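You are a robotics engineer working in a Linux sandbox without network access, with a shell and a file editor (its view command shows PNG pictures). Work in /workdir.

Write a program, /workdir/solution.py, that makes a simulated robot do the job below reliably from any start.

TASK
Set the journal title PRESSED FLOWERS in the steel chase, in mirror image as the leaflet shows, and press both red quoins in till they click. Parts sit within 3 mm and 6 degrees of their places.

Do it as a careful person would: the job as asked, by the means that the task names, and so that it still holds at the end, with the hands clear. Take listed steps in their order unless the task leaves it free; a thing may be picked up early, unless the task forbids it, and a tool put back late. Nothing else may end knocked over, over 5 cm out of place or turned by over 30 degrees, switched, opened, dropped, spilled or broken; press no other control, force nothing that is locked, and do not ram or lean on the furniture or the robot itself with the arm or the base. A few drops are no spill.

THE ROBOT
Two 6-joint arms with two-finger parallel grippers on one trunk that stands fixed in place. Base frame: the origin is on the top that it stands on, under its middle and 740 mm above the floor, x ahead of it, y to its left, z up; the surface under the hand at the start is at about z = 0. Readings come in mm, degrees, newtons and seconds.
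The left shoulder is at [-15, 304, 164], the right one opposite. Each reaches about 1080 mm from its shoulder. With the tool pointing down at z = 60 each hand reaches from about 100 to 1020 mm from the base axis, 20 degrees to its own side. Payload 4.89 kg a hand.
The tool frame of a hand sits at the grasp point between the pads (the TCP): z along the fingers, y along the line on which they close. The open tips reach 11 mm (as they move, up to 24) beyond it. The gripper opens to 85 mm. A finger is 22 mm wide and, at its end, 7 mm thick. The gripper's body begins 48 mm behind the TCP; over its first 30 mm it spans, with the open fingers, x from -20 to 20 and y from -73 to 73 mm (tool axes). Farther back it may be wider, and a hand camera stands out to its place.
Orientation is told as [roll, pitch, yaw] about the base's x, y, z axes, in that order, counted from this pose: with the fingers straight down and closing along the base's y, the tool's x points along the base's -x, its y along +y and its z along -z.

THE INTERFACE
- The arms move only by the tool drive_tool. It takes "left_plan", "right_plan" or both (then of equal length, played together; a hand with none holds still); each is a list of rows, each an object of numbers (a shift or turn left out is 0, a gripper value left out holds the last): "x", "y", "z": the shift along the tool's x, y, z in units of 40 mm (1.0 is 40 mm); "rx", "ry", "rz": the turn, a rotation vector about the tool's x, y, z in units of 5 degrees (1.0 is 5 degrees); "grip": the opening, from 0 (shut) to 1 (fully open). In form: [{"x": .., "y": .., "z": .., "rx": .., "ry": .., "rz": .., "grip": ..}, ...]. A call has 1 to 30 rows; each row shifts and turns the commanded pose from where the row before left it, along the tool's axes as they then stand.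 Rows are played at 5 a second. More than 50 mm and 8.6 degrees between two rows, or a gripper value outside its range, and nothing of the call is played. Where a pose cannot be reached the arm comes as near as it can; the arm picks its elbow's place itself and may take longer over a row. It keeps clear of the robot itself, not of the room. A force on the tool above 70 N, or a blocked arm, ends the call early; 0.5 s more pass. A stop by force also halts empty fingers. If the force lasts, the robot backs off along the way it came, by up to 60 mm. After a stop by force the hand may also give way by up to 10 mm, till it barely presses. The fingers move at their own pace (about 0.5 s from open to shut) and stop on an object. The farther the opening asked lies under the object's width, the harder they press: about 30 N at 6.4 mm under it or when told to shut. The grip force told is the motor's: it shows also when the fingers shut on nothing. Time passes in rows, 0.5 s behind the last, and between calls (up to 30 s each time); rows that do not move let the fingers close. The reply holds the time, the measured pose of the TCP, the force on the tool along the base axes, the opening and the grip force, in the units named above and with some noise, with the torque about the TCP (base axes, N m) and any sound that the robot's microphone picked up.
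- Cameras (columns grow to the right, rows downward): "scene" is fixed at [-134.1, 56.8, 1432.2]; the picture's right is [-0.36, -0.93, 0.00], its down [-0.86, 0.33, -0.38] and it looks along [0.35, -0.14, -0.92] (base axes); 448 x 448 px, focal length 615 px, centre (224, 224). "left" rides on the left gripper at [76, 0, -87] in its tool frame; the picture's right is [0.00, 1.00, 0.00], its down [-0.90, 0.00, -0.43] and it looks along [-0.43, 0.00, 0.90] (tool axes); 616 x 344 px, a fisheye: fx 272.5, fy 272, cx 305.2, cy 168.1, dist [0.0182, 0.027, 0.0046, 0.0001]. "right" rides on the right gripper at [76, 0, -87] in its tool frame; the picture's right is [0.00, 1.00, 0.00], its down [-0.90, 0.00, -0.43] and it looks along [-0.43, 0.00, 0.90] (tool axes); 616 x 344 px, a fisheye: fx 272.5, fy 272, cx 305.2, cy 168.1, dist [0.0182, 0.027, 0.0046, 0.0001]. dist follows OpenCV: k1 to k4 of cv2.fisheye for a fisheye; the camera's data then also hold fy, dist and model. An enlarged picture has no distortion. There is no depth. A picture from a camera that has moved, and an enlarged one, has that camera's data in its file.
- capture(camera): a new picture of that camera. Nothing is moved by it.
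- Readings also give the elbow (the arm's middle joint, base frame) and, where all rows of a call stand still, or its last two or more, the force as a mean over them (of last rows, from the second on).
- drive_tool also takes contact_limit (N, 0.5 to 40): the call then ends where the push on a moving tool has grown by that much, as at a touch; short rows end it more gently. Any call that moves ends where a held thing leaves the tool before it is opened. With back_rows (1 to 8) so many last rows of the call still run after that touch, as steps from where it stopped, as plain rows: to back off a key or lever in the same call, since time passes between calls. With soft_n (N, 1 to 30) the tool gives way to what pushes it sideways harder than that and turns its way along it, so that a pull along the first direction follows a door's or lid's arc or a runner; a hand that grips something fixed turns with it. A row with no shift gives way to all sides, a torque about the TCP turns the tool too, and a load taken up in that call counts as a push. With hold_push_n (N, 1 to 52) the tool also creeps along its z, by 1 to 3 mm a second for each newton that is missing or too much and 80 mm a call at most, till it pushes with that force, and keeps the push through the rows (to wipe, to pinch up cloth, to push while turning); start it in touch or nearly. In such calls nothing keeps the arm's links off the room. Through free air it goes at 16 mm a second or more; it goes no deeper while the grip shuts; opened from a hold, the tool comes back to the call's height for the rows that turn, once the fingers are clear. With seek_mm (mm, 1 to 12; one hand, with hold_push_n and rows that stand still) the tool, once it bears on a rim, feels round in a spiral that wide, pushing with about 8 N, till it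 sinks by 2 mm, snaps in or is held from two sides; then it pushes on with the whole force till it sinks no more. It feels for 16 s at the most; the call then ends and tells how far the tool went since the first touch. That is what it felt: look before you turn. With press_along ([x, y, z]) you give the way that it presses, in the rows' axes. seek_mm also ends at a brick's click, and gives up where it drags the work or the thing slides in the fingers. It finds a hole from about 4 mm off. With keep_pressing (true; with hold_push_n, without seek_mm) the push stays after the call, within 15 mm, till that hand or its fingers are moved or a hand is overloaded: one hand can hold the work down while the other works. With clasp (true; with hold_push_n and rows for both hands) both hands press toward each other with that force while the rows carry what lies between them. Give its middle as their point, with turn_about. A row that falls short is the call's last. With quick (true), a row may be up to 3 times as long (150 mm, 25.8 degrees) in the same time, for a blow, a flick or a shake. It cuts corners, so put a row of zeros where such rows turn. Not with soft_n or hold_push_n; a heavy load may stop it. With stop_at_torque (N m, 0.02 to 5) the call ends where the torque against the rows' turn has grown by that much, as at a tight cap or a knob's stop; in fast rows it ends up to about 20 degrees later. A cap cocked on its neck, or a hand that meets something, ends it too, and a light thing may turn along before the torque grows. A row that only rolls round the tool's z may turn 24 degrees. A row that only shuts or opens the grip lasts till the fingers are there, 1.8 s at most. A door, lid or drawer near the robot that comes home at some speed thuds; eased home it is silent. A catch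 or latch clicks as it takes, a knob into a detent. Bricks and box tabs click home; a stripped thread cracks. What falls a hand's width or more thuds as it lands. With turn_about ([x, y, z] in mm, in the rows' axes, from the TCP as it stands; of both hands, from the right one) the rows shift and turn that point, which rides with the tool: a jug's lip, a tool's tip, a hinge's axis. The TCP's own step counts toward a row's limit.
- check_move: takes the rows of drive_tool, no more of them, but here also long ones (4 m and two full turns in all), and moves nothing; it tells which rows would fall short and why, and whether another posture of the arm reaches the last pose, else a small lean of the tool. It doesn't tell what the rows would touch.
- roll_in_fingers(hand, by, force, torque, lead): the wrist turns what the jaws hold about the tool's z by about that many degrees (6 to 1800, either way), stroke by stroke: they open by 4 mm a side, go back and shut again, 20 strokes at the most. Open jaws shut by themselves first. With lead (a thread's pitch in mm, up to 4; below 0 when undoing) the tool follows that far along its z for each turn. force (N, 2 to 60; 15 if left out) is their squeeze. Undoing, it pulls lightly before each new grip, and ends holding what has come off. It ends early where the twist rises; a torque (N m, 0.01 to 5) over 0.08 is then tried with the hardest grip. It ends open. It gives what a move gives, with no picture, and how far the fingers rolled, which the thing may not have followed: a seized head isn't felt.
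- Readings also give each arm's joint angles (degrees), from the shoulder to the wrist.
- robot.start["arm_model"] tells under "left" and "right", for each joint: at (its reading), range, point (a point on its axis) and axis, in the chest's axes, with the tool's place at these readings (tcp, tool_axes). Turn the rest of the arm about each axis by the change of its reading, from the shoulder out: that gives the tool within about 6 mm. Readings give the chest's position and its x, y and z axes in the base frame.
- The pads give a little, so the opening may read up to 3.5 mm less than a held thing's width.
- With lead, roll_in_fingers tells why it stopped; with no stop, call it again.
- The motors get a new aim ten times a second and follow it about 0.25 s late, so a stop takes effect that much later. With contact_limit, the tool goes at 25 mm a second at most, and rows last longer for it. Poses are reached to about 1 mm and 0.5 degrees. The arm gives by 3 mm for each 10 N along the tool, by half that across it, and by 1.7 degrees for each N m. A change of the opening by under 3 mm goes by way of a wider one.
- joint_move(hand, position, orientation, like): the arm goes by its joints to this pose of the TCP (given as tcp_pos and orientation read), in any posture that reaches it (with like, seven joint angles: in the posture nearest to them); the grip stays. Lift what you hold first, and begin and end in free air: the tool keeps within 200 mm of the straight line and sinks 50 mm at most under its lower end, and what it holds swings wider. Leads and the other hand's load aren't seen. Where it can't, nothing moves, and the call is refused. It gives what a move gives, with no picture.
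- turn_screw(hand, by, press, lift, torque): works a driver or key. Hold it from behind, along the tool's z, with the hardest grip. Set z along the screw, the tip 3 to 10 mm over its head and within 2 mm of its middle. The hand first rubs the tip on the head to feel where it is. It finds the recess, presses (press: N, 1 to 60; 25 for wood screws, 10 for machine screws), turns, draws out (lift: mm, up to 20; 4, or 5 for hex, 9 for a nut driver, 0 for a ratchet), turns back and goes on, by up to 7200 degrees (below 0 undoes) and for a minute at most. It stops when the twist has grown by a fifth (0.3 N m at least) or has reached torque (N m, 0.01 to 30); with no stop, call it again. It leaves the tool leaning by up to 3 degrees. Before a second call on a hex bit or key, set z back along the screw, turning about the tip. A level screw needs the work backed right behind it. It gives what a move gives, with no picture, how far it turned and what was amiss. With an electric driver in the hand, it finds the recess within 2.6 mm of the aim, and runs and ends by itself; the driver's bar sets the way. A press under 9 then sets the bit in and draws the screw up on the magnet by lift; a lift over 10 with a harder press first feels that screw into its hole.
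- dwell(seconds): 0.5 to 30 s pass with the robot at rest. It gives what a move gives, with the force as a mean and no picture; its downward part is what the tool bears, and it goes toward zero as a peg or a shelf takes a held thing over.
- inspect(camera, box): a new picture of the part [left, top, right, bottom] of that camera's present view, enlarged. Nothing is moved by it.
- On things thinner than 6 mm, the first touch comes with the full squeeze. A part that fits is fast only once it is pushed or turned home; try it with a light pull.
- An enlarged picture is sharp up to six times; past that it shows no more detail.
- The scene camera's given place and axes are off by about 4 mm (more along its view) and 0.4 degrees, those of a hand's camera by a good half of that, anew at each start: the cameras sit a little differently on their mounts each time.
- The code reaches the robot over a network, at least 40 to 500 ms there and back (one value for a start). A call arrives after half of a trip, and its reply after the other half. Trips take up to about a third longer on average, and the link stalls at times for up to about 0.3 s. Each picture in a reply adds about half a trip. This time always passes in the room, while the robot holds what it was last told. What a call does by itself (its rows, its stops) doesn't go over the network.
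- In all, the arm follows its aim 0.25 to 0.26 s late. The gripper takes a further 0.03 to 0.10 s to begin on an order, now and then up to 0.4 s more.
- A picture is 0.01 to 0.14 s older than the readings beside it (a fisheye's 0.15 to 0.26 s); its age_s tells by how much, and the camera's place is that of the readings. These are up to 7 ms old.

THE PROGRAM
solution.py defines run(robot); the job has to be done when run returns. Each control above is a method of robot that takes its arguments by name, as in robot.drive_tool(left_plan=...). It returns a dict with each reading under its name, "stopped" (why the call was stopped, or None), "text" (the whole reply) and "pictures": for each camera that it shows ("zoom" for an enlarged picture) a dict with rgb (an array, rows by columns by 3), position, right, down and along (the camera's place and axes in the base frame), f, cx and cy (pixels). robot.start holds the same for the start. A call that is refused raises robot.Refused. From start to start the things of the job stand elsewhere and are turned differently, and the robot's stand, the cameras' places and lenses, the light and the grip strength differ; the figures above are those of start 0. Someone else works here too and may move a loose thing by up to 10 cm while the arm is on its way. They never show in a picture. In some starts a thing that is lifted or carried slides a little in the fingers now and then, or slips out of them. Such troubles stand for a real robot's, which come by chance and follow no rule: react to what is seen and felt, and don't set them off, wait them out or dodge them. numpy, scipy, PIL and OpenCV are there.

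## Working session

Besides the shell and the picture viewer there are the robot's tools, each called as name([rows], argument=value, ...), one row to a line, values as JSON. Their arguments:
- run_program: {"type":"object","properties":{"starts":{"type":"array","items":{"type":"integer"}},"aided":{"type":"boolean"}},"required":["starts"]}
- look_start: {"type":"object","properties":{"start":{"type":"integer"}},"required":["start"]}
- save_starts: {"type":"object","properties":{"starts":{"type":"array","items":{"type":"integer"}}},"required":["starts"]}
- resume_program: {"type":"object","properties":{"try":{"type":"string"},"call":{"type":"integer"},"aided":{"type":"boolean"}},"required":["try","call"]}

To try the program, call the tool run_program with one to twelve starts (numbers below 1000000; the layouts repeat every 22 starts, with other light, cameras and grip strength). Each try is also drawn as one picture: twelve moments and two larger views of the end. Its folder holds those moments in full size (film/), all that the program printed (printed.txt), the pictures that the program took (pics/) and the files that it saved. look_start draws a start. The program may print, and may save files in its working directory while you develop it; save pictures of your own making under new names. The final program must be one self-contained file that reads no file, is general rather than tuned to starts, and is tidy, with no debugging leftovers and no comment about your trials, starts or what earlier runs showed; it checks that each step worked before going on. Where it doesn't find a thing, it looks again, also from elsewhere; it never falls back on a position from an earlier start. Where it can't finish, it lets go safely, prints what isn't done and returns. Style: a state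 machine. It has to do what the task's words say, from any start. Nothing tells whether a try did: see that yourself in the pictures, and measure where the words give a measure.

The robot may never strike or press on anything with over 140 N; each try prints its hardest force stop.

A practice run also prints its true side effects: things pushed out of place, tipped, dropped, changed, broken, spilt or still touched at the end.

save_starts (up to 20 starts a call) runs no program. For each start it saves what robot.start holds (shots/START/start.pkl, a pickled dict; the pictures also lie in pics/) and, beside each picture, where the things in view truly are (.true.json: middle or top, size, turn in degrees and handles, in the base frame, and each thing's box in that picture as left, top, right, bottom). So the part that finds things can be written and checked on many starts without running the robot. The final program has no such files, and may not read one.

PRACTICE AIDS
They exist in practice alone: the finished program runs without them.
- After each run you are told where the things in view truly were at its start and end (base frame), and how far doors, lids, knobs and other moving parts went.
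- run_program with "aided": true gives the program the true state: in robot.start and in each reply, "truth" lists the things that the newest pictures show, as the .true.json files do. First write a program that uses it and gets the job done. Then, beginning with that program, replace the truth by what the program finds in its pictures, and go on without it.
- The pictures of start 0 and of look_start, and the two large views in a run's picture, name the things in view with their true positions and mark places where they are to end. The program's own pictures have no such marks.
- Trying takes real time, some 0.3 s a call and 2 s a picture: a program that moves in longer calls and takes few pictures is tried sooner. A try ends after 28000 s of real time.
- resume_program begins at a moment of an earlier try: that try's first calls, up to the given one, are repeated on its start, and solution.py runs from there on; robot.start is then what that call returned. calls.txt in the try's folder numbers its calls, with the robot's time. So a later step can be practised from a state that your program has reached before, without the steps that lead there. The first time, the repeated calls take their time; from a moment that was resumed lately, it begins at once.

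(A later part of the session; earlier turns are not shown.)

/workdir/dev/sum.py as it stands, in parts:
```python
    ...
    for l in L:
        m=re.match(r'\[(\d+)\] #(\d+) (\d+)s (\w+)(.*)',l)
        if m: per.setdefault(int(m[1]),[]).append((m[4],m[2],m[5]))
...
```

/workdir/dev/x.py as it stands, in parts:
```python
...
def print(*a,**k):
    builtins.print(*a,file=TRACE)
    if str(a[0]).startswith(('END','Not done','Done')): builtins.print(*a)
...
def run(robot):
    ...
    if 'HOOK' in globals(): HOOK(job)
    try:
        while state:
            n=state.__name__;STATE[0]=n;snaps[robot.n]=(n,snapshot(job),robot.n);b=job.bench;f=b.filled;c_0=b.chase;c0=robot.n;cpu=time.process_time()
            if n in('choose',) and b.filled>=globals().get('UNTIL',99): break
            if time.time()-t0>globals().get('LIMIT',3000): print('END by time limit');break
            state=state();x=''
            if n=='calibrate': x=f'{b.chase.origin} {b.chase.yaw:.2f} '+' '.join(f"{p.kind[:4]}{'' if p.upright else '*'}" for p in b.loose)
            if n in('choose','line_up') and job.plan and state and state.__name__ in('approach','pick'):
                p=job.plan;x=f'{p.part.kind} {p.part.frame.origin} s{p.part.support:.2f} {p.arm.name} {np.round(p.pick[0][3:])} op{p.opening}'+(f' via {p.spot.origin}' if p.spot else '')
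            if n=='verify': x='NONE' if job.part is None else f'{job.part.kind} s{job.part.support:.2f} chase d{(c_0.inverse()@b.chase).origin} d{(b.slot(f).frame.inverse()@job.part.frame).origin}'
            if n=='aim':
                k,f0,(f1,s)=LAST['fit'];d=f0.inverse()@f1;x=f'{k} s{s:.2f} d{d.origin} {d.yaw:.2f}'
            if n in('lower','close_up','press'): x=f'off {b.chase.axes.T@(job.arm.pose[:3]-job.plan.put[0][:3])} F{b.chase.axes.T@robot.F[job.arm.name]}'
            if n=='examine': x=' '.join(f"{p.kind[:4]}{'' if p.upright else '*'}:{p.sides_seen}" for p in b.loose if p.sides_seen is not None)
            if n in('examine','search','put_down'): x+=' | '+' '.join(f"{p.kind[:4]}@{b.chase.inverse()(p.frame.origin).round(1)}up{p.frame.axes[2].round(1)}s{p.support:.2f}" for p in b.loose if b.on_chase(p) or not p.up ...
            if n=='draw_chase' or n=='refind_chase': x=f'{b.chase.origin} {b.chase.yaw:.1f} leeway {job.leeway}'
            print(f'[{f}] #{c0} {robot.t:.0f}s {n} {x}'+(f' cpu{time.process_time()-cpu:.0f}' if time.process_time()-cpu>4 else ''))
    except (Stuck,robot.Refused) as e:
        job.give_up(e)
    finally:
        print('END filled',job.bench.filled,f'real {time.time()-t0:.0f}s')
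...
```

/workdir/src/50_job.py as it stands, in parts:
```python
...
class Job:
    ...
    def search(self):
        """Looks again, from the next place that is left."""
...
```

run_program(starts=[6,13,16,18,19,20,21,0,3,7,8,12])

```text
start 6: the program ran to its end; ended at 1701 s after 1210 calls; force stops 0; side effects: none; picture: runs/024_start6/film.png
truly, at the start (base frame, mm): steel chase middle [194.0, 19.0, 7.0], turned -99.0 degrees; letter p block middle [328.0, 80.0, 12.0], turned 173.0 degrees; letter r block middle [215.0, -331.0, 18.0], turned -19.0 degrees; letter e block middle [374.0, 109.0, 12.0], turned 68.0 degrees; letter s block middle [368.0, -20.0, 12.0], turned 21.0 degrees; letter s block middle [284.0, -350.0, 18.0], turned 163.0 degrees; letter e block middle [425.0, 101.0, 12.0], turned 166.0 degrees; letter d block middle [325.0, 29.0, 12.0], turned 163.0 degrees; wide spacer block middle [513.0, -299.0, 10.0], turned -54.0 degrees; letter f block middle [445.0, 157.0, 12.0], turned -98.0 degrees; letter l block middle [306.0, 399.0, 12.0], turned 84.0 degrees; letter o block middle [385.0, 389.0, 12.0], turned 165.0 degrees; letter w block middle [309.0, -62.0, 12.0], turned 135.0 degrees; letter e block middle [216.0, 197.0, 18.0], turned -29.0 degrees; letter r block middle [406.0, 27.0, 12.0], turned -52.0 degrees; letter s block middle [430.0, -41.0, 12.0], turned -155.0 degrees
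truly, at the end (base frame, mm): steel chase middle [210.0, 19.0, 7.0], turned -99.0 degrees; letter p block middle [225.0, -52.0, 16.0], turned -99.0 degrees; letter r block middle [215.0, -331.0, 18.0], turned -19.0 degrees; letter e block middle [128.0, 179.0, 8.0], turned -136.0 degrees; letter s block middle [232.0, -2.0, 16.0], turned -99.0 degrees; letter s block middle [284.0, -350.0, 18.0], turned 163.0 degrees; letter e block middle [230.0, -18.0, 16.0], turned -99.0 degrees; letter d block middle [240.0, 48.0, 16.0], turned -99.0 degrees; wide spacer block middle [243.0, 67.0, 14.0], turned -99.0 degrees; letter f block middle [175.0, -45.0, 16.0], turned -99.0 degrees; letter l block middle [177.0, -30.0, 16.0], turned -99.0 degrees; letter o block middle [181.0, -13.0, 16.0], turned 81.0 degrees; letter w block middle [184.0, 9.0, 16.0], turned -99.0 degrees; letter e block middle [237.0, 30.0, 16.0], turned -99.0 degrees; letter r block middle [228.0, -35.0, 16.0], turned -99.0 degrees; letter s block middle [235.0, 14.0, 16.0], turned -99.0 degrees
Not done (too many attempts to grasp the part). Still to be set: E, R, S, narrow spacer, quoin, quoin
END filled 12 real 2489s

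start 13: the program ran to its end; ended at 2904 s after 1629 calls; force stops 0; side effects: none; picture: runs/024_start13/film.png
truly, at the start (base frame, mm): steel chase middle [301.0, -88.0, 7.0], turned 96.0 degrees; letter p block middle [432.0, 192.0, 12.0], turned 35.0 degrees; letter r block middle [226.0, -366.0, 18.0], turned -41.0 degrees; letter e block middle [279.0, 294.0, 12.0], turned 95.0 degrees; letter s block middle [317.0, -499.0, 12.0], turned 0.0 degrees; letter s block middle [365.0, -352.0, 18.0], turned -150.0 degrees; letter e block middle [100.0, 65.0, 12.0], turned -60.0 degrees; letter d block middle [190.0, 12.0, 12.0], turned -66.0 degrees; wide spacer block middle [198.0, -35.0, 10.0], turned -161.0 degrees; letter f block middle [296.0, 67.0, 18.0], turned -1.0 degrees; letter l block middle [227.0, 70.0, 18.0], turned -107.0 degrees; letter w block middle [261.0, -421.0, 18.0], turned -5.0 degrees; letter e block middle [356.0, 307.0, 12.0], turned 8.0 degrees; letter r block middle [294.0, 219.0, 18.0], turned -43.0 degrees; letter s block middle [443.0, -383.0, 12.0], turned -27.0 degrees; narrow spacer block middle [160.0, -212.0, 10.0], turned -142.0 degrees
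truly, at the end (base frame, mm): steel chase middle [301.0, -90.0, 7.0], turned 96.0 degrees; letter p block middle [269.0, -25.0, 16.0], turned 96.0 degrees; letter r block middle [226.0, -366.0, 18.0], turned -41.0 degrees; letter e block middle [273.0, -60.0, 16.0], turned 96.0 degrees; letter s block middle [275.0, -92.0, 16.0], turned 96.0 degrees; letter s block middle [129.0, -301.0, 8.0], turned 62.0 degrees; letter d block middle [279.0, -126.0, 16.0], turned 95.0 degrees; wide spacer block middle [282.0, -145.0, 14.0], turned -84.0 degrees; letter f block middle [319.0, -19.0, 16.0], turned 96.0 degrees; letter l block middle [320.0, -34.0, 16.0], turned 96.0 degrees; letter w block middle [324.0, -75.0, 16.0], turned 94.0 degrees; letter e block middle [277.0, -108.0, 16.0], turned 95.0 degrees; letter r block middle [271.0, -42.0, 16.0], turned 96.0 degrees; letter s block middle [274.0, -76.0, 16.0], turned 96.0 degrees; narrow spacer block middle [160.0, -212.0, 10.0], turned -142.0 degrees; red quoin middle [407.0, -117.0, 11.0], turned -139.0 degrees
Not done (found no E within reach). Still to be set: E, R, S, narrow spacer, quoin, quoin
END filled 12 real 3907s

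start 16: the program ran to its end; ended at 2653 s after 1586 calls; force stops 0; side effects: none; picture: runs/024_start16/film.png
truly, at the start (base frame, mm): steel chase middle [199.0, 13.0, 7.0], turned 126.0 degrees; letter p block middle [395.0, 160.0, 12.0], turned -109.0 degrees; letter r block middle [74.0, -204.0, 12.0], turned 17.0 degrees; letter e block middle [313.0, 169.0, 12.0], turned -75.0 degrees; letter s block middle [335.0, 120.0, 12.0], turned 74.0 degrees; letter s block middle [292.0, -404.0, 12.0], turned -129.0 degrees; letter e block middle [117.0, 181.0, 12.0], turned 79.0 degrees; letter d block middle [365.0, 32.0, 12.0], turned 58.0 degrees; wide spacer block middle [351.0, -72.0, 10.0], turned 77.0 degrees; letter f block middle [425.0, -39.0, 12.0], turned -161.0 degrees; letter l block middle [403.0, 334.0, 18.0], turned -32.0 degrees; letter o block middle [181.0, 163.0, 12.0], turned 108.0 degrees; letter w block middle [234.0, -167.0, 18.0], turned 80.0 degrees; letter e block middle [427.0, 13.0, 12.0], turned 119.0 degrees; letter r block middle [438.0, 146.0, 12.0], turned 165.0 degrees; letter s block middle [434.0, 76.0, 12.0], turned 172.0 degrees
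truly, at the end (base frame, mm): steel chase middle [215.0, 12.0, 7.0], turned 125.0 degrees; letter p block middle [156.0, 53.0, 16.0], turned 125.0 degrees; letter r block middle [249.0, 7.0, 16.0], turned 125.0 degrees; letter e block middle [203.0, -16.0, 16.0], turned 125.0 degrees; letter s block middle [185.0, 11.0, 16.0], turned 125.0 degrees; letter s block middle [259.0, -7.0, 16.0], turned 125.0 degrees; letter e block middle [239.0, 21.0, 16.0], turned 125.0 degrees; letter d block middle [213.0, -30.0, 16.0], turned 125.0 degrees; wide spacer block middle [225.0, -46.0, 14.0], turned 126.0 degrees; letter f block middle [197.0, 82.0, 16.0], turned 125.0 degrees; letter l block middle [205.0, 70.0, 16.0], turned 125.0 degrees; letter o block middle [215.0, 56.0, 16.0], turned 125.0 degrees; letter w block middle [227.0, 38.0, 16.0], turned 125.0 degrees; letter e block middle [176.0, 24.0, 16.0], turned 125.0 degrees; letter r block middle [166.0, 39.0, 16.0], turned 125.0 degrees; letter s block middle [194.0, -2.0, 16.0], turned 125.0 degrees
Not done (too many attempts to find a way to the narrow spacer). Still to be set: narrow spacer, quoin, quoin
END filled 15 real 3648s

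start 18: the program ran to its end; ended at 2830 s after 1512 calls; force stops 0; side effects: none; picture: runs/024_start18/film.png
truly, at the start (base frame, mm): steel chase middle [289.0, -8.0, 7.0], turned -91.0 degrees; letter p block middle [152.0, 133.0, 12.0], turned 112.0 degrees; letter r block middle [449.0, -47.0, 12.0], turned 174.0 degrees; letter e block middle [440.0, 176.0, 12.0], turned -40.0 degrees; letter s block middle [182.0, 12.0, 12.0], turned -27.0 degrees; letter s block middle [367.0, -237.0, 18.0], turned -90.0 degrees; letter e block middle [386.0, 68.0, 12.0], turned -42.0 degrees; letter d block middle [345.0, 181.0, 18.0], turned 79.0 degrees; wide spacer block middle [221.0, -430.0, 10.0], turned -99.0 degrees; letter f block middle [438.0, 61.0, 12.0], turned -165.0 degrees; letter l block middle [284.0, 242.0, 18.0], turned -14.0 degrees; letter o block middle [351.0, 121.0, 12.0], turned 16.0 degrees; letter w block middle [381.0, -111.0, 12.0], turned 142.0 degrees; letter e block middle [210.0, 281.0, 18.0], turned -52.0 degrees; letter r block middle [68.0, 171.0, 12.0], turned -138.0 degrees; letter s block middle [136.0, -172.0, 12.0], turned 100.0 degrees
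truly, at the end (base frame, mm): steel chase middle [285.0, -8.0, 7.0], turned -90.0 degrees; letter p block middle [311.0, -76.0, 16.0], turned -89.0 degrees; letter r block middle [311.0, -58.0, 16.0], turned -89.0 degrees; letter e block middle [310.0, -41.0, 16.0], turned -89.0 degrees; letter s block middle [310.0, -24.0, 16.0], turned -89.0 degrees; letter s block middle [260.0, 32.0, 16.0], turned -90.0 degrees; letter e block middle [310.0, 8.0, 16.0], turned -89.0 degrees; letter d block middle [310.0, 26.0, 16.0], turned -90.0 degrees; wide spacer block middle [310.0, 45.0, 14.0], turned -90.0 degrees; letter f block middle [261.0, -77.0, 16.0], turned -90.0 degrees; letter l block middle [260.0, -61.0, 16.0], turned -90.0 degrees; letter o block middle [260.0, -44.0, 16.0], turned 90.0 degrees; letter w block middle [260.0, -22.0, 16.0], turned -90.0 degrees; letter e block middle [260.0, -2.0, 16.0], turned -90.0 degrees; letter r block middle [260.0, 15.0, 16.0], turned -90.0 degrees; letter s block middle [310.0, -8.0, 16.0], turned -89.0 degrees
END by time limit
END filled 16 real 3904s

start 19: the program ran to its end; ended at 722 s after 488 calls; force stops 0; side effects: none; picture: runs/024_start19/film.png
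truly, at the start (base frame, mm): steel chase middle [300.0, 10.0, 7.0], turned -90.0 degrees; letter p block middle [419.0, 70.0, 12.0], turned -4.0 degrees; letter r block middle [85.0, -162.0, 12.0], turned -62.0 degrees; letter e block middle [345.0, 201.0, 18.0], turned -91.0 degrees; letter s block middle [406.0, -28.0, 12.0], turned -89.0 degrees; letter s block middle [386.0, -79.0, 12.0], turned -53.0 degrees; letter e block middle [420.0, 406.0, 12.0], turned -132.0 degrees; wide spacer block middle [241.0, -329.0, 16.0], turned -8.0 degrees; letter f block middle [291.0, -123.0, 12.0], turned -163.0 degrees; letter l block middle [368.0, 410.0, 12.0], turned 76.0 degrees; letter o block middle [415.0, 11.0, 12.0], turned 163.0 degrees; letter w block middle [212.0, -238.0, 18.0], turned -51.0 degrees; letter e block middle [216.0, -126.0, 12.0], turned 22.0 degrees; letter r block middle [387.0, 223.0, 18.0], turned 24.0 degrees; letter s block middle [331.0, -184.0, 18.0], turned 44.0 degrees; narrow spacer block middle [376.0, -370.0, 10.0], turned 115.0 degrees
truly, at the end (base frame, mm): steel chase middle [300.0, 10.0, 7.0], turned -90.0 degrees; letter p block middle [169.0, 140.0, 9.0], turned -98.0 degrees; letter r block middle [85.0, -162.0, 12.0], turned -62.0 degrees; letter e block middle [345.0, 202.0, 18.0], turned -91.0 degrees; letter s block middle [406.0, -28.0, 12.0], turned -89.0 degrees; letter s block middle [386.0, -79.0, 12.0], turned -53.0 degrees; letter e block middle [420.0, 406.0, 12.0], turned -132.0 degrees; wide spacer block middle [241.0, -329.0, 16.0], turned -8.0 degrees; letter f block middle [291.0, -123.0, 12.0], turned -163.0 degrees; letter l block middle [368.0, 410.0, 12.0], turned 76.0 degrees; letter o block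 middle [415.0, 11.0, 12.0], turned 163.0 degrees; letter w block middle [212.0, -238.0, 18.0], turned -51.0 degrees; letter e block middle [216.0, -126.0, 12.0], turned 22.0 degrees; letter r block middle [387.0, 224.0, 18.0], turned 24.0 degrees; letter s block middle [331.0, -184.0, 18.0], turned 44.0 degrees; narrow spacer block middle [376.0, -370.0, 10.0], turned 115.0 degrees
Not done (too many attempts to grasp the part). Still to be set: P, R, E, S, S, E, D, wide spacer, F, L, O, W, E, R, S, narrow spacer, quoin, quoin
END filled 0 real 1059s

start 20: the program ran to its end; ended at 900 s after 631 calls; force stops 0; side effects: none; picture: runs/024_start20/film.png
truly, at the start (base frame, mm): steel chase middle [315.0, -3.0, 7.0], turned 82.0 degrees; letter p block middle [439.0, 94.0, 12.0], turned -141.0 degrees; letter r block middle [74.0, -179.0, 12.0], turned 133.0 degrees; letter e block middle [170.0, 121.0, 12.0], turned -89.0 degrees; letter s block middle [138.0, -77.0, 12.0], turned -59.0 degrees; letter s block middle [515.0, -337.0, 12.0], turned 154.0 degrees; letter e block middle [238.0, 261.0, 18.0], turned 118.0 degrees; letter d block middle [182.0, 82.0, 12.0], turned 3.0 degrees; wide spacer block middle [451.0, -269.0, 10.0], turned 4.0 degrees; letter f block middle [311.0, 303.0, 18.0], turned 91.0 degrees; letter l block middle [174.0, 28.0, 12.0], turned 157.0 degrees; letter o block middle [463.0, 326.0, 12.0], turned 10.0 degrees; letter w block middle [437.0, -49.0, 12.0], turned 92.0 degrees; letter e block middle [432.0, 35.0, 12.0], turned 137.0 degrees; letter r block middle [202.0, 210.0, 18.0], turned 35.0 degrees; letter s block middle [432.0, -110.0, 12.0], turned 26.0 degrees
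truly, at the end (base frame, mm): steel chase middle [315.0, -3.0, 7.0], turned 82.0 degrees; letter p block middle [369.0, 139.0, 12.0], turned 90.0 degrees; letter r block middle [74.0, -179.0, 12.0], turned 133.0 degrees; letter e block middle [170.0, 121.0, 12.0], turned -89.0 degrees; letter s block middle [138.0, -77.0, 12.0], turned -59.0 degrees; letter s block middle [515.0, -337.0, 12.0], turned 154.0 degrees; letter e block middle [238.0, 261.0, 18.0], turned 118.0 degrees; letter d block middle [182.0, 82.0, 12.0], turned 3.0 degrees; wide spacer block middle [451.0, -269.0, 10.0], turned 4.0 degrees; letter f block middle [311.0, 303.0, 18.0], turned 91.0 degrees; letter l block middle [174.0, 28.0, 12.0], turned 157.0 degrees; letter o block middle [463.0, 326.0, 12.0], turned 10.0 degrees; letter w block middle [437.0, -49.0, 12.0], turned 92.0 degrees; letter e block middle [432.0, 35.0, 12.0], turned 137.0 degrees; letter r block middle [202.0, 210.0, 18.0], turned 35.0 degrees; letter s block middle [432.0, -110.0, 12.0], turned 26.0 degrees
Not done (too many attempts to grasp the part). Still to be set: P, R, E, S, S, E, D, wide spacer, F, L, O, W, E, R, S, narrow spacer, quoin, quoin
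END filled 0 real 1256s

start 21: the program ran to its end; ended at 2075 s after 1386 calls; force stops 0; side effects: none; picture: runs/024_start21/film.png
truly, at the start (base frame, mm): steel chase middle [232.0, 56.0, 7.0], turned 23.0 degrees; letter p block middle [207.0, 199.0, 12.0], turned 174.0 degrees; letter r block middle [140.0, -192.0, 12.0], turned 29.0 degrees; letter e block middle [441.0, 199.0, 12.0], turned 105.0 degrees; letter s block middle [128.0, -99.0, 12.0], turned -136.0 degrees; letter s block middle [417.0, 10.0, 12.0], turned 87.0 degrees; letter e block middle [447.0, 271.0, 12.0], turned 140.0 degrees; letter d block middle [284.0, 477.0, 12.0], turned -97.0 degrees; wide spacer block middle [502.0, -146.0, 10.0], turned 43.0 degrees; letter f block middle [392.0, 177.0, 12.0], turned -137.0 degrees; letter l block middle [124.0, 238.0, 12.0], turned -92.0 degrees; letter o block middle [406.0, 128.0, 12.0], turned -4.0 degrees; letter w block middle [214.0, -299.0, 12.0], turned -61.0 degrees; letter e block middle [251.0, 192.0, 12.0], turned 118.0 degrees; letter r block middle [461.0, 411.0, 12.0], turned -75.0 degrees; letter s block middle [409.0, 51.0, 12.0], turned 127.0 degrees
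truly, at the end (base frame, mm): steel chase middle [231.0, 54.0, 7.0], turned 24.0 degrees; letter p block middle [282.0, 104.0, 16.0], turned 24.0 degrees; letter r block middle [213.0, 19.0, 16.0], turned 25.0 degrees; letter e block middle [250.0, 90.0, 16.0], turned 24.0 degrees; letter s block middle [197.0, 11.0, 16.0], turned 25.0 degrees; letter s block middle [221.0, 77.0, 16.0], turned 24.0 degrees; letter e block middle [235.0, 28.0, 16.0], turned 24.0 degrees; letter d block middle [190.0, 63.0, 16.0], turned 24.0 degrees; wide spacer block middle [172.0, 55.0, 14.0], turned -156.0 degrees; letter f block middle [303.0, 59.0, 16.0], turned 24.0 degrees; letter l block middle [289.0, 53.0, 16.0], turned 24.0 degrees; letter o block middle [274.0, 46.0, 16.0], turned 24.0 degrees; letter w block middle [254.0, 37.0, 16.0], turned 24.0 degrees; letter e block middle [206.0, 70.0, 16.0], turned 24.0 degrees; letter r block middle [266.0, 97.0, 16.0], turned 24.0 degrees; letter s block middle [236.0, 83.0, 16.0], turned 24.0 degrees
Not done (too many attempts to carry the part). Still to be set: narrow spacer, quoin, quoin
END filled 15 real 2905s

start 0: the program ran to its end; ended at 2564 s after 1559 calls; force stops 0; side effects: none; picture: runs/024_start0/film.png
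truly, at the start (base frame, mm): steel chase middle [295.0, -50.0, 7.0], turned 80.0 degrees; letter p block middle [137.0, -2.0, 12.0], turned -50.0 degrees; letter r block middle [264.0, -349.0, 18.0], turned 176.0 degrees; letter e block middle [385.0, 88.0, 12.0], turned -105.0 degrees; letter s block middle [168.0, -106.0, 12.0], turned -3.0 degrees; letter s block middle [127.0, -304.0, 12.0], turned 174.0 degrees; letter e block middle [400.0, -4.0, 12.0], turned 38.0 degrees; letter d block middle [138.0, -55.0, 12.0], turned 43.0 degrees; wide spacer block middle [432.0, -118.0, 10.0], turned -111.0 degrees; letter f block middle [256.0, 85.0, 12.0], turned -56.0 degrees; letter l block middle [88.0, 104.0, 12.0], turned -46.0 degrees; letter o block middle [470.0, 209.0, 12.0], turned 178.0 degrees; letter w block middle [439.0, -263.0, 12.0], turned 173.0 degrees; letter e block middle [261.0, 166.0, 18.0], turned -168.0 degrees; letter r block middle [394.0, 43.0, 12.0], turned -168.0 degrees; letter s block middle [426.0, -166.0, 12.0], turned 52.0 degrees
truly, at the end (base frame, mm): steel chase middle [293.0, -47.0, 7.0], turned 77.0 degrees; letter p block middle [285.0, 24.0, 16.0], turned 77.0 degrees; letter r block middle [312.0, -76.0, 16.0], turned 77.0 degrees; letter e block middle [266.0, -57.0, 16.0], turned 77.0 degrees; letter s block middle [273.0, -26.0, 16.0], turned 77.0 degrees; letter s block middle [270.0, -41.0, 16.0], turned 77.0 degrees; letter e block middle [277.0, -10.0, 16.0], turned 77.0 degrees; letter d block middle [262.0, -74.0, 16.0], turned 77.0 degrees; wide spacer block middle [258.0, -92.0, 14.0], turned -103.0 degrees; letter f block middle [333.0, 14.0, 16.0], turned 77.0 degrees; letter l block middle [330.0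, -1.0, 16.0], turned 77.0 degrees; letter o block middle [326.0, -18.0, 16.0], turned -103.0 degrees; letter w block middle [321.0, -39.0, 16.0], turned 77.0 degrees; letter e block middle [316.0, -59.0, 16.0], turned 77.0 degrees; letter r block middle [281.0, 7.0, 16.0], turned 77.0 degrees; letter s block middle [308.0, -93.0, 16.0], turned 77.0 degrees
END by time limit
END filled 16 real 3935s

start 3: the program ran to its end; ended at 1731 s after 1244 calls; force stops 0; side effects: none; picture: runs/024_start3/film.png
truly, at the start (base frame, mm): steel chase middle [300.0, 10.0, 7.0], turned -90.0 degrees; letter p block middle [214.0, 87.0, 12.0], turned -15.0 degrees; letter r block middle [172.0, 42.0, 12.0], turned 73.0 degrees; letter e block middle [430.0, -71.0, 12.0], turned -57.0 degrees; letter s block middle [110.0, -62.0, 12.0], turned 120.0 degrees; letter s block middle [146.0, -136.0, 12.0], turned -109.0 degrees; letter e block middle [309.0, 176.0, 18.0], turned 76.0 degrees; letter d block middle [414.0, -18.0, 12.0], turned -88.0 degrees; wide spacer block middle [425.0, 58.0, 10.0], turned -146.0 degrees; letter f block middle [283.0, 374.0, 12.0], turned -164.0 degrees; letter l block middle [414.0, 114.0, 12.0], turned 7.0 degrees; letter o block middle [124.0, -10.0, 12.0], turned 1.0 degrees; letter w block middle [223.0, -227.0, 18.0], turned 45.0 degrees; letter e block middle [106.0, 252.0, 12.0], turned 66.0 degrees; letter r block middle [130.0, 80.0, 12.0], turned 164.0 degrees; letter s block middle [516.0, -260.0, 12.0], turned -147.0 degrees
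truly, at the end (base frame, mm): steel chase middle [296.0, 9.0, 7.0], turned -91.0 degrees; letter p block middle [320.0, -59.0, 16.0], turned -91.0 degrees; letter r block middle [320.0, -41.0, 16.0], turned -91.0 degrees; letter e block middle [194.0, -137.0, 8.0], turned 30.0 degrees; letter s block middle [321.0, 9.0, 16.0], turned -91.0 degrees; letter s block middle [320.0, -8.0, 16.0], turned -91.0 degrees; letter e block middle [320.0, -24.0, 16.0], turned -91.0 degrees; letter d block middle [321.0, 43.0, 16.0], turned -91.0 degrees; wide spacer block middle [322.0, 61.0, 14.0], turned -92.0 degrees; letter f block middle [269.0, -58.0, 16.0], turned -91.0 degrees; letter l block middle [270.0, -43.0, 16.0], turned -91.0 degrees; letter o block middle [270.0, -26.0, 16.0], turned 88.0 degrees; letter w block middle [131.0, 202.0, 12.0], turned 29.0 degrees; letter e block middle [321.0, 25.0, 16.0], turned -91.0 degrees; letter r block middle [130.0, 80.0, 12.0], turned 164.0 degrees; letter s block middle [487.0, -247.0, 8.0], turned -144.0 degrees
Not done (found no W within reach). Still to be set: W, E, R, S, narrow spacer, quoin, quoin
END filled 11 real 2779s

start 7: the program ran to its end; ended at 1829 s after 1142 calls; force stops 0; side effects: none; picture: runs/024_start7/film.png
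truly, at the start (base frame, mm): steel chase middle [300.0, 10.0, 7.0], turned -90.0 degrees; letter p block middle [211.0, 53.0, 12.0], turned -101.0 degrees; letter r block middle [500.0, -300.0, 12.0], turned 14.0 degrees; letter e block middle [277.0, 261.0, 18.0], turned -144.0 degrees; letter s block middle [55.0, -235.0, 12.0], turned 110.0 degrees; letter s block middle [283.0, -400.0, 12.0], turned -7.0 degrees; letter e block middle [399.0, 69.0, 12.0], turned 134.0 degrees; letter d block middle [384.0, -82.0, 12.0], turned -179.0 degrees; wide spacer block middle [209.0, 116.0, 10.0], turned -155.0 degrees; letter f block middle [130.0, 259.0, 12.0], turned -41.0 degrees; letter l block middle [109.0, 167.0, 12.0], turned -4.0 degrees; letter o block middle [121.0, 111.0, 12.0], turned -7.0 degrees; letter w block middle [400.0, -11.0, 12.0], turned 77.0 degrees; letter e block middle [440.0, 35.0, 12.0], turned 164.0 degrees; letter r block middle [365.0, 377.0, 12.0], turned -172.0 degrees; letter s block middle [183.0, -45.0, 12.0], turned -121.0 degrees
truly, at the end (base frame, mm): steel chase middle [297.0, 7.0, 7.0], turned -91.0 degrees; letter p block middle [321.0, -62.0, 16.0], turned -91.0 degrees; letter r block middle [500.0, -300.0, 12.0], turned 14.0 degrees; letter e block middle [322.0, -27.0, 16.0], turned -91.0 degrees; letter s block middle [322.0, -11.0, 16.0], turned -91.0 degrees; letter s block middle [151.0, 201.0, 8.0], turned 151.0 degrees; letter e block middle [399.0, 69.0, 12.0], turned 134.0 degrees; letter d block middle [323.0, 39.0, 16.0], turned -91.0 degrees; wide spacer block middle [324.0, 59.0, 14.0], turned 89.0 degrees; letter f block middle [271.0, -61.0, 16.0], turned -92.0 degrees; letter l block middle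 [229.0, -218.0, 18.0], turned -62.0 degrees; letter o block middle [121.0, 111.0, 12.0], turned -7.0 degrees; letter w block middle [404.0, -11.0, 12.0], turned 75.0 degrees; letter e block middle [322.0, 22.0, 16.0], turned -91.0 degrees; letter r block middle [321.0, -44.0, 16.0], turned -91.0 degrees; letter s block middle [323.0, 5.0, 16.0], turned -91.0 degrees
Not done (too many attempts to grasp the part). Still to be set: L, O, W, E, R, S, narrow spacer, quoin, quoin
END filled 9 real 2527s

start 8: the program ran to its end; ended at 1766 s after 1204 calls; force stops 0; side effects: none; picture: runs/024_start8/film.png
truly, at the start (base frame, mm): steel chase middle [317.0, -87.0, 7.0], turned -87.0 degrees; letter p block middle [253.0, -214.0, 12.0], turned -38.0 degrees; letter r block middle [305.0, -531.0, 12.0], turned -147.0 degrees; letter e block middle [394.0, 290.0, 12.0], turned -117.0 degrees; letter s block middle [381.0, -215.0, 12.0], turned -180.0 degrees; letter s block middle [426.0, -243.0, 12.0], turned 172.0 degrees; letter e block middle [204.0, -135.0, 12.0], turned 86.0 degrees; letter d block middle [440.0, 5.0, 12.0], turned 2.0 degrees; wide spacer block middle [437.0, -83.0, 10.0], turned 104.0 degrees; letter f block middle [237.0, 150.0, 18.0], turned 38.0 degrees; letter l block middle [211.0, 280.0, 12.0], turned -24.0 degrees; letter o block middle [449.0, 109.0, 12.0], turned -151.0 degrees; letter w block middle [387.0, -424.0, 18.0], turned -114.0 degrees; letter e block middle [82.0, 13.0, 12.0], turned 140.0 degrees; letter r block middle [182.0, -54.0, 12.0], turned -94.0 degrees; letter s block middle [443.0, -328.0, 8.0], turned 34.0 degrees
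truly, at the end (base frame, mm): steel chase middle [316.0, -92.0, 7.0], turned -90.0 degrees; letter p block middle [341.0, -160.0, 16.0], turned -90.0 degrees; letter r block middle [305.0, -531.0, 12.0], turned -147.0 degrees; letter e block middle [341.0, -125.0, 16.0], turned -90.0 degrees; letter s block middle [341.0, -93.0, 16.0], turned -90.0 degrees; letter s block middle [341.0, -109.0, 16.0], turned -90.0 degrees; letter e block middle [200.0, -185.0, 8.0], turned 71.0 degrees; letter d block middle [341.0, -59.0, 16.0], turned -90.0 degrees; wide spacer block middle [341.0, -39.0, 14.0], turned -90.0 degrees; letter f block middle [290.0, -160.0, 16.0], turned -90.0 degrees; letter l block middle [291.0, -145.0, 16.0], turned -90.0 degrees; letter o block middle [291.0, -128.0, 16.0], turned -90.0 degrees; letter w block middle [290.0, -106.0, 16.0], turned -90.0 degrees; letter r block middle [340.0, -142.0, 16.0], turned -90.0 degrees; letter s block middle [351.0, -297.0, 14.0], turned 108.0 degrees; narrow spacer block middle [68.0, -211.0, 10.0], turned 135.0 degrees
Not done (found no E within reach). Still to be set: E, R, S, narrow spacer, quoin, quoin
END filled 12 real 3214s

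start 12: the program ran to its end; ended at 2092 s after 1648 calls; force stops 0; side effects: none; picture: runs/024_start12/film.png
truly, at the start (base frame, mm): steel chase middle [268.0, 55.0, 7.0], turned -4.0 degrees; letter p block middle [338.0, 248.0, 18.0], turned -117.0 degrees; letter r block middle [224.0, -115.0, 12.0], turned -58.0 degrees; letter e block middle [333.0, 390.0, 12.0], turned -65.0 degrees; letter s block middle [316.0, -108.0, 12.0], turned 99.0 degrees; letter s block middle [248.0, -199.0, 18.0], turned 33.0 degrees; letter e block middle [265.0, 297.0, 18.0], turned 135.0 degrees; letter d block middle [237.0, 191.0, 18.0], turned -13.0 degrees; wide spacer block middle [204.0, -304.0, 16.0], turned 61.0 degrees; letter f block middle [128.0, 223.0, 12.0], turned 170.0 degrees; letter l block middle [421.0, 37.0, 12.0], turned -68.0 degrees; letter o block middle [135.0, 2.0, 12.0], turned 57.0 degrees; letter w block middle [450.0, -257.0, 12.0], turned -7.0 degrees; letter e block middle [410.0, -41.0, 12.0], turned -14.0 degrees; letter r block middle [195.0, -77.0, 12.0], turned -67.0 degrees; letter s block middle [239.0, -51.0, 12.0], turned -111.0 degrees
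truly, at the end (base frame, mm): steel chase middle [269.0, 57.0, 7.0], turned -5.0 degrees; letter p block middle [339.0, 76.0, 16.0], turned -5.0 degrees; letter r block middle [234.0, 35.0, 16.0], turned -6.0 degrees; letter e block middle [304.0, 79.0, 16.0], turned -5.0 degrees; letter s block middle [272.0, 82.0, 16.0], turned -5.0 degrees; letter s block middle [216.0, 37.0, 16.0], turned -4.0 degrees; letter e block middle [256.0, 83.0, 16.0], turned -5.0 degrees; letter d block middle [238.0, 85.0, 16.0], turned -5.0 degrees; wide spacer block middle [220.0, 86.0, 14.0], turned 175.0 degrees; letter f block middle [335.0, 26.0, 16.0], turned -5.0 degrees; letter l block middle [320.0, 28.0, 16.0], turned -5.0 degrees; letter o block middle [303.0, 29.0, 16.0], turned -5.0 degrees; letter w block middle [281.0, 31.0, 16.0], turned -5.0 degrees; letter e block middle [252.0, 34.0, 16.0], turned -5.0 degrees; letter r block middle [321.0, 77.0, 16.0], turned -5.0 degrees; letter s block middle [288.0, 80.0, 16.0], turned -5.0 degrees
Not done (too many attempts to grasp the part). Still to be set: quoin
END filled 17 real 3200s
```

```bash
cd /workdir && cat > dev/tr.py <<'EOF'
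# usage: tr.py run [from_call] [to_call]  - compact trace of states
import sys,re
r=sys.argv[1];a=int(sys.argv[2]) if len(sys.argv)>2 else 0;b=int(sys.argv[3]) if len(sys.argv)>3 else 1e9;n=0
for l in open(f'/workdir/runs/{r}/trace.txt'):
    m=re.match(r'\[(\d+)\] #(\d+) (\d+)s (\w+)(.*)',l);k=re.match(r'\s+#(\d+)',l)
    if m or k: n=int(m[2] if m else k[1])
    if a<=n<=b:
        l=re.sub(r'\s+',' ',l).replace('[ ','[').replace(' ]',']').replace('. ',' ').replace('.]',']')
        if m and m[4] in('line_up','approach','release','pick','carry','close_up','aim') and not m[5].strip().startswith(('x',)) and 'via' not in l and len(sys.argv)<5: print(m[4][:4],end=' ');continue
        print(re.sub(r'stopped in row \d+ \(\w+ hand\): ','',l)[:190])
EOF
python3 dev/tr.py 024_start19 | head -90
```

```text
[0] #0 3s rise 
[0] #2 41s survey 
[0] #36 116s calibrate [299.35 10.79 0] -89.99 wide quoi quoi narr E L D P E R S F S B E O T R S W cpu23 
[0] #67 116s choose P [418.34 70.94 11.5] s0.94 left [0 0 -5] op36.0 
appr line pick DROP P [2.44 -6.04 10.94] 
carr [0] #77 138s lose 
[0] #78 142s search | bloc@[67.5 25 15.5]up[0 0 1]s0.00 bloc@[51.1 20.2 16]up[0 1 0]s0.72 
[0] #81 142s choose 
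[0] #81 190s examine | bloc@[42 87.1 18.7]up[0.8 0.5 0]s0.46 bloc@[48.6 19.3 19.6]up[-0.2 -0.6 -0.8]s0.64 cpu12 
[0] #113 190s choose 
[0] #113 206s examine bloc*:1 | bloc@[42 87.1 18.7]up[0.8 0.5 0]s0.46 bloc@[47.7 19.2 18.2]up[-0.8 -0.6 0]s0.69 
[0] #122 206s choose block [318.57 -36.87 18.19] s0.69 left [0 0 -177] op41.683087172622855 via [170 140 14.49] 
appr [0] #125 218s line_up block [318.57 -36.87 18.19] s0.69 left [0 0 -177] op41.683087172622855 via [170 140 14.49] 
pick carr  #134 touch pos [169.9, 140.3, 35.5] F [0.3, -0.9, 0.2] op 23.6 
[0] #131 243s put_down | bloc@[42 87.1 18.7]up[0.8 0.5 0]s0.46 bloc@[-130.1 -135.8 8.1]up[1 -0 0.1]s0.70 
[0] #143 243s choose 
[0] #143 252s examine P*:1 | bloc@[42 87.1 18.7]up[0.8 0.5 0]s0.46 P@[-129.7 -135.4 8.5]up[1 0 0]s0.98 
[0] #151 252s choose P [163.94 140.46 8.5] s0.98 left [0 0 -90] op36.0 via [150 160 8.5] 
appr [0] #154 256s line_up P [163.94 140.46 8.5] s0.98 left [0 0 -90] op36.0 via [150 160 8.5] 
pick carr  #163 touch pos [150.8, 158.8, 32.5] F [0.2, -0.5, 1.2] op 23.9 
[0] #160 277s put_down | bloc@[42 87.1 18.7]up[0.8 0.5 0]s0.46 bloc@[-149.7 -148.8 8.7]up[-1 0 0]s0.92 
[0] #167 277s choose 
[0] #167 312s examine P*:3 | bloc@[42 87.1 18.7]up[0.8 0.5 0]s0.46 P@[-149.5 -149 8.5]up[1 0 0]s0.98 
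[0] #196 312s choose P [150.36 160.22 8.5] s0.98 left [0 0 -90] op36.0 via [170 140 8.5] 
appr [0] #199 316s line_up P [150.36 160.22 8.5] s0.98 left [0 0 -90] op36.0 via [170 140 8.5] 
pick carr  #209 touch pos [169.4, 139.0, 32.2] F [0.3, 0.2, 0.8] op 24.0 
[0] #206 338s put_down | bloc@[42 87.1 18.7]up[0.8 0.5 0]s0.46 bloc@[-128.1 -130.3 8.7]up[-1 0 0]s0.89 
[0] #213 338s choose 
[0] #213 369s examine P*:3 | bloc@[42 87.1 18.7]up[0.8 0.5 0]s0.46 P@[-128.1 -130.5 8.5]up[1 0 0]s0.98 cpu5 
[0] #237 369s choose P [168.87 138.83 8.5] s0.98 left [0 0 -90] op36.0 via [150 160 8.5] 
appr [0] #240 373s line_up P [168.87 138.83 8.5] s0.98 left [0 0 -90] op36.0 via [150 160 8.5] 
pick carr  #249 touch pos [151.0, 159.3, 33.0] F [-0.2, 0.1, 0.3] op 24.0 
[0] #246 394s put_down | bloc@[42 87.1 18.7]up[0.8 0.5 0]s0.46 bloc@[-149.2 -149 8.7]up[-1 0 0]s0.91 
[0] #253 394s choose 
[0] #253 425s examine P*:3 | bloc@[42 87.1 18.7]up[0.8 0.5 0]s0.46 P@[-148.9 -149.3 8.5]up[1 0 0]s0.98 
[0] #278 425s choose P [150.05 159.64 8.5] s0.98 left [0 0 -90] op36.0 via [150 180 8.5] 
appr [0] #281 428s line_up P [150.05 159.64 8.5] s0.98 left [0 0 -90] op36.0 via [150 180 8.5] 
pick carr  #290 touch pos [150.2, 180.4, 32.9] F [0.0, 0.3, -0.3] op 23.9 
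[0] #287 449s put_down | bloc@[42 87.1 18.7]up[0.8 0.5 0]s0.46 bloc@[-170 -149.7 8.7]up[-1 0 0]s0.90 
[0] #294 449s choose 
[0] #294 481s examine P*:3 | bloc@[42 87.1 18.7]up[0.8 0.5 0]s0.46 P@[-170 -150 8.5]up[1 0 0]s0.99 
[0] #318 481s choose P [149.32 180.76 8.5] s0.99 left [0 0 -90] op36.0 via [150 160 8.5] 
appr [0] #321 484s line_up P [149.32 180.76 8.5] s0.99 left [0 0 -90] op36.0 via [150 160 8.5] 
pick carr  #330 touch pos [150.1, 160.7, 32.9] F [-0.8, -0.1, 0.2] op 23.9 
[0] #327 505s put_down | bloc@[42 87.1 18.7]up[0.8 0.5 0]s0.46 bloc@[-149.7 -149.4 8.7]up[-1 0 0]s0.90 
[0] #334 505s choose 
[0] #334 537s examine P*:3 | bloc@[42 87.1 18.7]up[0.8 0.5 0]s0.46 P@[-149.5 -150 8.5]up[1 0 0]s0.97 cpu4 
[0] #359 537s choose P [149.32 160.28 8.5] s0.97 left [0 0 -90] op36.0 via [170 140 8.5] 
appr [0] #362 541s line_up P [149.32 160.28 8.5] s0.97 left [0 0 -90] op36.0 via [170 140 8.5] 
pick carr  #372 touch pos [170.0, 139.8, 32.2] F [0.1, 0.2, 0.2] op 24.0 
[0] #369 563s put_down | bloc@[42 87.1 18.7]up[0.8 0.5 0]s0.46 bloc@[-130.3 -129.9 8.7]up[-1 0 0]s0.90 
[0] #376 563s choose 
[0] #376 593s examine P*:3 | bloc@[42 87.1 18.7]up[0.8 0.5 0]s0.46 P@[-130.1 -130.1 8.5]up[1 0 0]s0.99 cpu4 
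[0] #400 593s choose P [169.25 140.83 8.5] s0.99 left [0 0 -90] op36.0 via [150 160 8.5] 
appr [0] #403 597s line_up P [169.25 140.83 8.5] s0.99 left [0 0 -90] op36.0 via [150 160 8.5] 
 #405 touch pos [169.2, 141.0, 33.9] F [0.2, -0.8, -0.5] op 35.8 
pick carr  #413 touch pos [150.2, 160.4, 35.8] F [-0.2, 0.3, 1.0] op 24.0 
[0] #410 619s put_down | bloc@[42 87.1 18.7]up[0.8 0.5 0]s0.46 bloc@[-150.2 -149.7 8.7]up[-1 0 0]s0.90 
[0] #417 619s choose 
[0] #417 649s examine P*:3 | bloc@[42 87.1 18.7]up[0.8 0.5 0]s0.46 P@[-149.9 -149.8 8.5]up[1 0 0]s0.98 cpu4 
[0] #442 649s choose P [149.57 160.65 8.5] s0.98 left [0 0 -90] op36.0 via [170 140 8.5] 
appr [0] #445 653s line_up P [149.57 160.65 8.5] s0.98 left [0 0 -90] op36.0 via [170 140 8.5] 
pick carr  #454 touch pos [169.0, 139.8, 33.1] F [0.4, 0.5, 0.4] op 24.0 
[0] #451 675s put_down | bloc@[42 87.1 18.7]up[0.8 0.5 0]s0.46 bloc@[-129.9 -131.1 8.7]up[-1 0 0]s0.91 
[0] #458 675s choose 
[0] #458 708s examine P*:3 | bloc@[42 87.1 18.7]up[0.8 0.5 0]s0.46 P@[-129.7 -131.2 8.5]up[1 0 0]s0.99 cpu7 
[0] #482 708s choose P [168.1 140.42 8.5] s0.99 left [0 0 -90] op36.0 via [150 160 8.5] 
appr [0] #485 712s line_up P [168.1 140.42 8.5] s0.99 left [0 0 -90] op36.0 via [150 160 8.5] 
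Not done (too many attempts to grasp the part) Still to be set: P, R, E, S, S, E, D, wide spacer, F, L, O, W, E, R, S, narrow spacer, quoin, quoin 
END filled 0 real 1059s 
```

```bash
cd /workdir && cat > dev/sum2.py <<'EOF'
# one line per part with a detour
import sys,re,collections
AB=dict(choose='',approach='a',line_up='l',pick='P',carry='c',aim='',lower='L',close_up='',press='Q',release='',verify='V',lose='X',search='s',examine='e',put_down='T',divert='D',draw_chase='DRAW',refind_chase='REFIND',review='R',rise='',survey='S',calibrate='C')
for r in sys.argv[1:]:
    per=collections.OrderedDict();drops={};f=0;end=[]
    for l in open(r+'/trace.txt'):
        m=re.match(r'\[(\d+)\] #(\d+) (\d+)s (\w+)(.*)',l)
        if m: f=int(m[1]);per.setdefault(f,[]).append((AB[m[4]],m[2],int(m[3])))
        elif l.startswith('DROP'): drops[f]=l.split()[1]
        elif re.search('Done|Not done|END|Error|Trace|above 70|blocked',l): end.append(l.strip()[:70])
        elif re.search('left the|leaves|slipped',l): drops[f]='SLIP'
    print('==',r.split('/')[-1],*end)
    for f,S in per.items():
        t=''.join(s[0] for s in S)
        if t.replace('SC','').replace('Q','') not in('alPcLV','R'): print(f'  [{f}] #{S[0][1]} {drops.get(f,"")} {S[-1][2]-S[0][2]}s',t.replace('alPcT','(T)').replace('alPcLV','(SET)').replace('alPcX','(X)')[:150])
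EOF
python3 dev/sum2.py runs/024_*
```

```text
== 024_start0 END by time limit END filled 16 real 3935s
  [0] #0  202s SCalalal(T)(SET)
  [1] #124 R 108s (X)se(T)(SET)
  [3] #221 S 155s (X)see(T)(SET)
  [4] #328  58s (T)(SET)
  [6] #388 D 311s (T)(X)se(T)ee(T)e(T)(SET)
  [7] #587 wide 456s (X)seealalPXseealPXsee(T)(SET)lPcLV
  [9] #854 L 181s (X)see(T)(SET)
  [11] #992  69s (T)(SET)
  [12] #1033  62s (T)(SET)
  [13] #1073  59s (T)(SET)
  [14] #1111  85s (T)(SET)
  [15] #1151 narrow 211s (X)see(T)e(T)(SET)
  [16] #1294 quoin 462s (X)seeeeaseeaseee
== 024_start12 Not done (too many attempts to grasp the part). Still to be set: quoin END filled 17 real 3200s
  [5] #174 E 129s (X)see(T)(SET)
  [7] #293 wide 288s (T)(X)seeasealalal(T)e(T)e(SET)
  [8] #518  64s (T)(SET)
  [9] #560 L 337s (X)see(T)ee(T)e(T)e(T)(SET)
  [10] #832  51s (T)(SET)
  [12] #895  56s (T)(SET)
  [15] #976 narrow 183s (X)se(T)e(T)alPcDcT(SET)
  [16] #1120 quoin 142s (X)see(T)alPcLQV
  [17] #1226  468s eal(T)e(T)e(T)e(T)ealPcLQcLcDcTeal(T)e(T)e(T)e(T)ealalalPXsalal
== 024_start13 Not done (found no E within reach). Still to be set: E, R, S, narrow s END filled 12 real 3907s
  [4] #164 S 202s (X)see(T)(SET)
  [6] #298 D 411s (X)seeeeeealPXs(T)(SET)
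  [9] #571 L 810s ee(X)see(T)e(T)e(T)ealPXse(T)e(T)e(T)e(T)(SET)
  [11] #1074 W 625s (T)(X)seeealPXs(T)e(T)(X)seee(T)alPXs(SET)
  [12] #1420 E 385s (T)(X)seessssssssssssssssssssssssss
== 024_start16 Not done (too many attempts to find a way to the narrow spacer). Still END filled 15 real 3648s
  [0] #0  240s SCDRAWDRAW(SET)
  [1] #119 R 68s (X)se(SET)
  [6] #251 D 405s (X)seeealPXse(T)e(T)(SET)
  [7] #500 wide 217s (X)sease(T)e(T)(SET)
  [9] #663  75s (T)(SET)
  [10] #706 O 114s (X)se(T)(SET)
  [14] #853 S 395s (T)(X)seealPXsee(T)e(T)(SET)
  [15] #1076 narrow 787s (T)(X)se(T)easseasseasseasseasseasseasseasseasseasseasseasseassalasseasseasseasseasseass
== 024_start18 END by time limit END filled 16 real 3904s
  [0] #0 P 241s SC(X)se(T)(SET)
  [1] #141 R 104s (X)se(SET)
  [5] #277 E 114s (X)see(SET)
  [6] #349  41s a(SET)
  [7] #372 wide 187s (T)(X)se(T)(SET)
  [9] #513 L 423s (X)seeeaseaseaealPXse(T)(SET)
  [12] #805 E 359s (T)(X)se(T)ee(T)e(T)(SET)
  [13] #1022  69s (T)(SET)
  [15] #1083 narrow 194s (X)see(T)(SET)
  [16] #1205 quoin 846s (X)seealalalalPalasasasasasasasasasasasasasalPasa
== 024_start19 Not done (too many attempts to grasp the part). Still to be set: P, R, END filled 0 real 1059s
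  [0] #0 P 709s SC(X)see(T)e(T)e(T)e(T)e(T)e(T)e(T)e(T)e(T)eal
== 024_start20 Not done (too many attempts to grasp the part). Still to be set: P, R, END filled 0 real 1256s
  [0] #0 P 890s SC(X)see(T)e(T)e(T)e(T)e(T)e(T)e(T)e(T)e(T)eal
== 024_start21 Not done (too many attempts to carry the part). Still to be set: narro END filled 15 real 2905s
  [2] #114 E 115s (X)se(T)(SET)
  [6] #259  60s (T)(SET)
  [7] #299 wide 152s (T)(X)se(T)(SET)
  [9] #431  73s (T)(SET)
  [11] #496  60s (T)(SET)
  [12] #536  407s e(T)e(T)e(T)e(T)e(T)(SET)
  [13] #820 R 503s (T)(X)seee(T)alPXseealPXse(T)(SET)
  [15] #1153 narrow 301s (X)sealPXseee(T)alPcLcLcDcTalPcDcTalPcLcLcLcLcD
== 024_start3 Not done (found no W within reach). Still to be set: W, E, R, S, narro END filled 11 real 2779s
  [4] #154 SLIP 81s (X)s(T)(SET)
  [5] #207 E 147s (X)see(T)(T)(SET)
  [8] #369 F 382s (T)(X)see(T)ee(T)e(T)e(T)e(T)(SET)
  [10] #682  51s (T)(SET)
  [11] #719 W 739s (X)see(T)Xse(T)esssssssssessssssssssesssssssssssessssssssseal(T)essssss
== 024_start6 Not done (too many attempts to grasp the part). Still to be set: E, R, END filled 12 real 2489s
  [0] #0 P 372s SCDRAWREFINDXsDRAWe(X)se(T)e(T)(SET)
  [2] #275 E 93s (X)se(T)(SET)
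  [5] #388 E 95s (X)se(T)(SET)
  [8] #512 F 149s (X)seee(SET)
  [12] #694 E 718s ealal(T)e(T)(X)see(T)e(T)e(T)e(T)e(T)e(T)e(T)eal
== 024_start7 Not done (too many attempts to grasp the part). Still to be set: L, O, END filled 9 real 2527s
  [1] #98  99s (SET)Xse(SET)
  [2] #154  65s alPXs(SET)
  [3] #196 S 157s (X)see(T)(SET)
  [4] #300 S 318s (T)(X)see(T)ee(T)(SET)
  [7] #550 SLIP 295s (X)sealPXsal(T)eal(T)(SET)
  [8] #733  66s (T)(SET)
  [9] #774 L 582s (X)seealPealPealPe(T)e(T)e(T)e(T)e(T)e(T)al
== 024_start8 Not done (found no E within reach). Still to be set: E, R, S, narrow s END filled 12 real 3214s
  [0] #0  165s SC(SET)l(SET)
  [1] #109 R 200s (X)seaaaaaae(T)(SET)
  [2] #211 SLIP 134s (X)se(SET)lPcLV
  [4] #329  66s (SET)lPcLV
  [5] #369  61s (T)(SET)
  [6] #408 D 359s (X)se(T)eeee(T)e(T)e(T)(SET)
  [7] #662 wide 140s alal(X)see(SET)
  [8] #768 F 208s (X)see(T)e(T)(SET)
  [9] #909  51s (T)(SET)
  [12] #996  272s (T)Xsessssssssessssssssssssssssssssssssss
```

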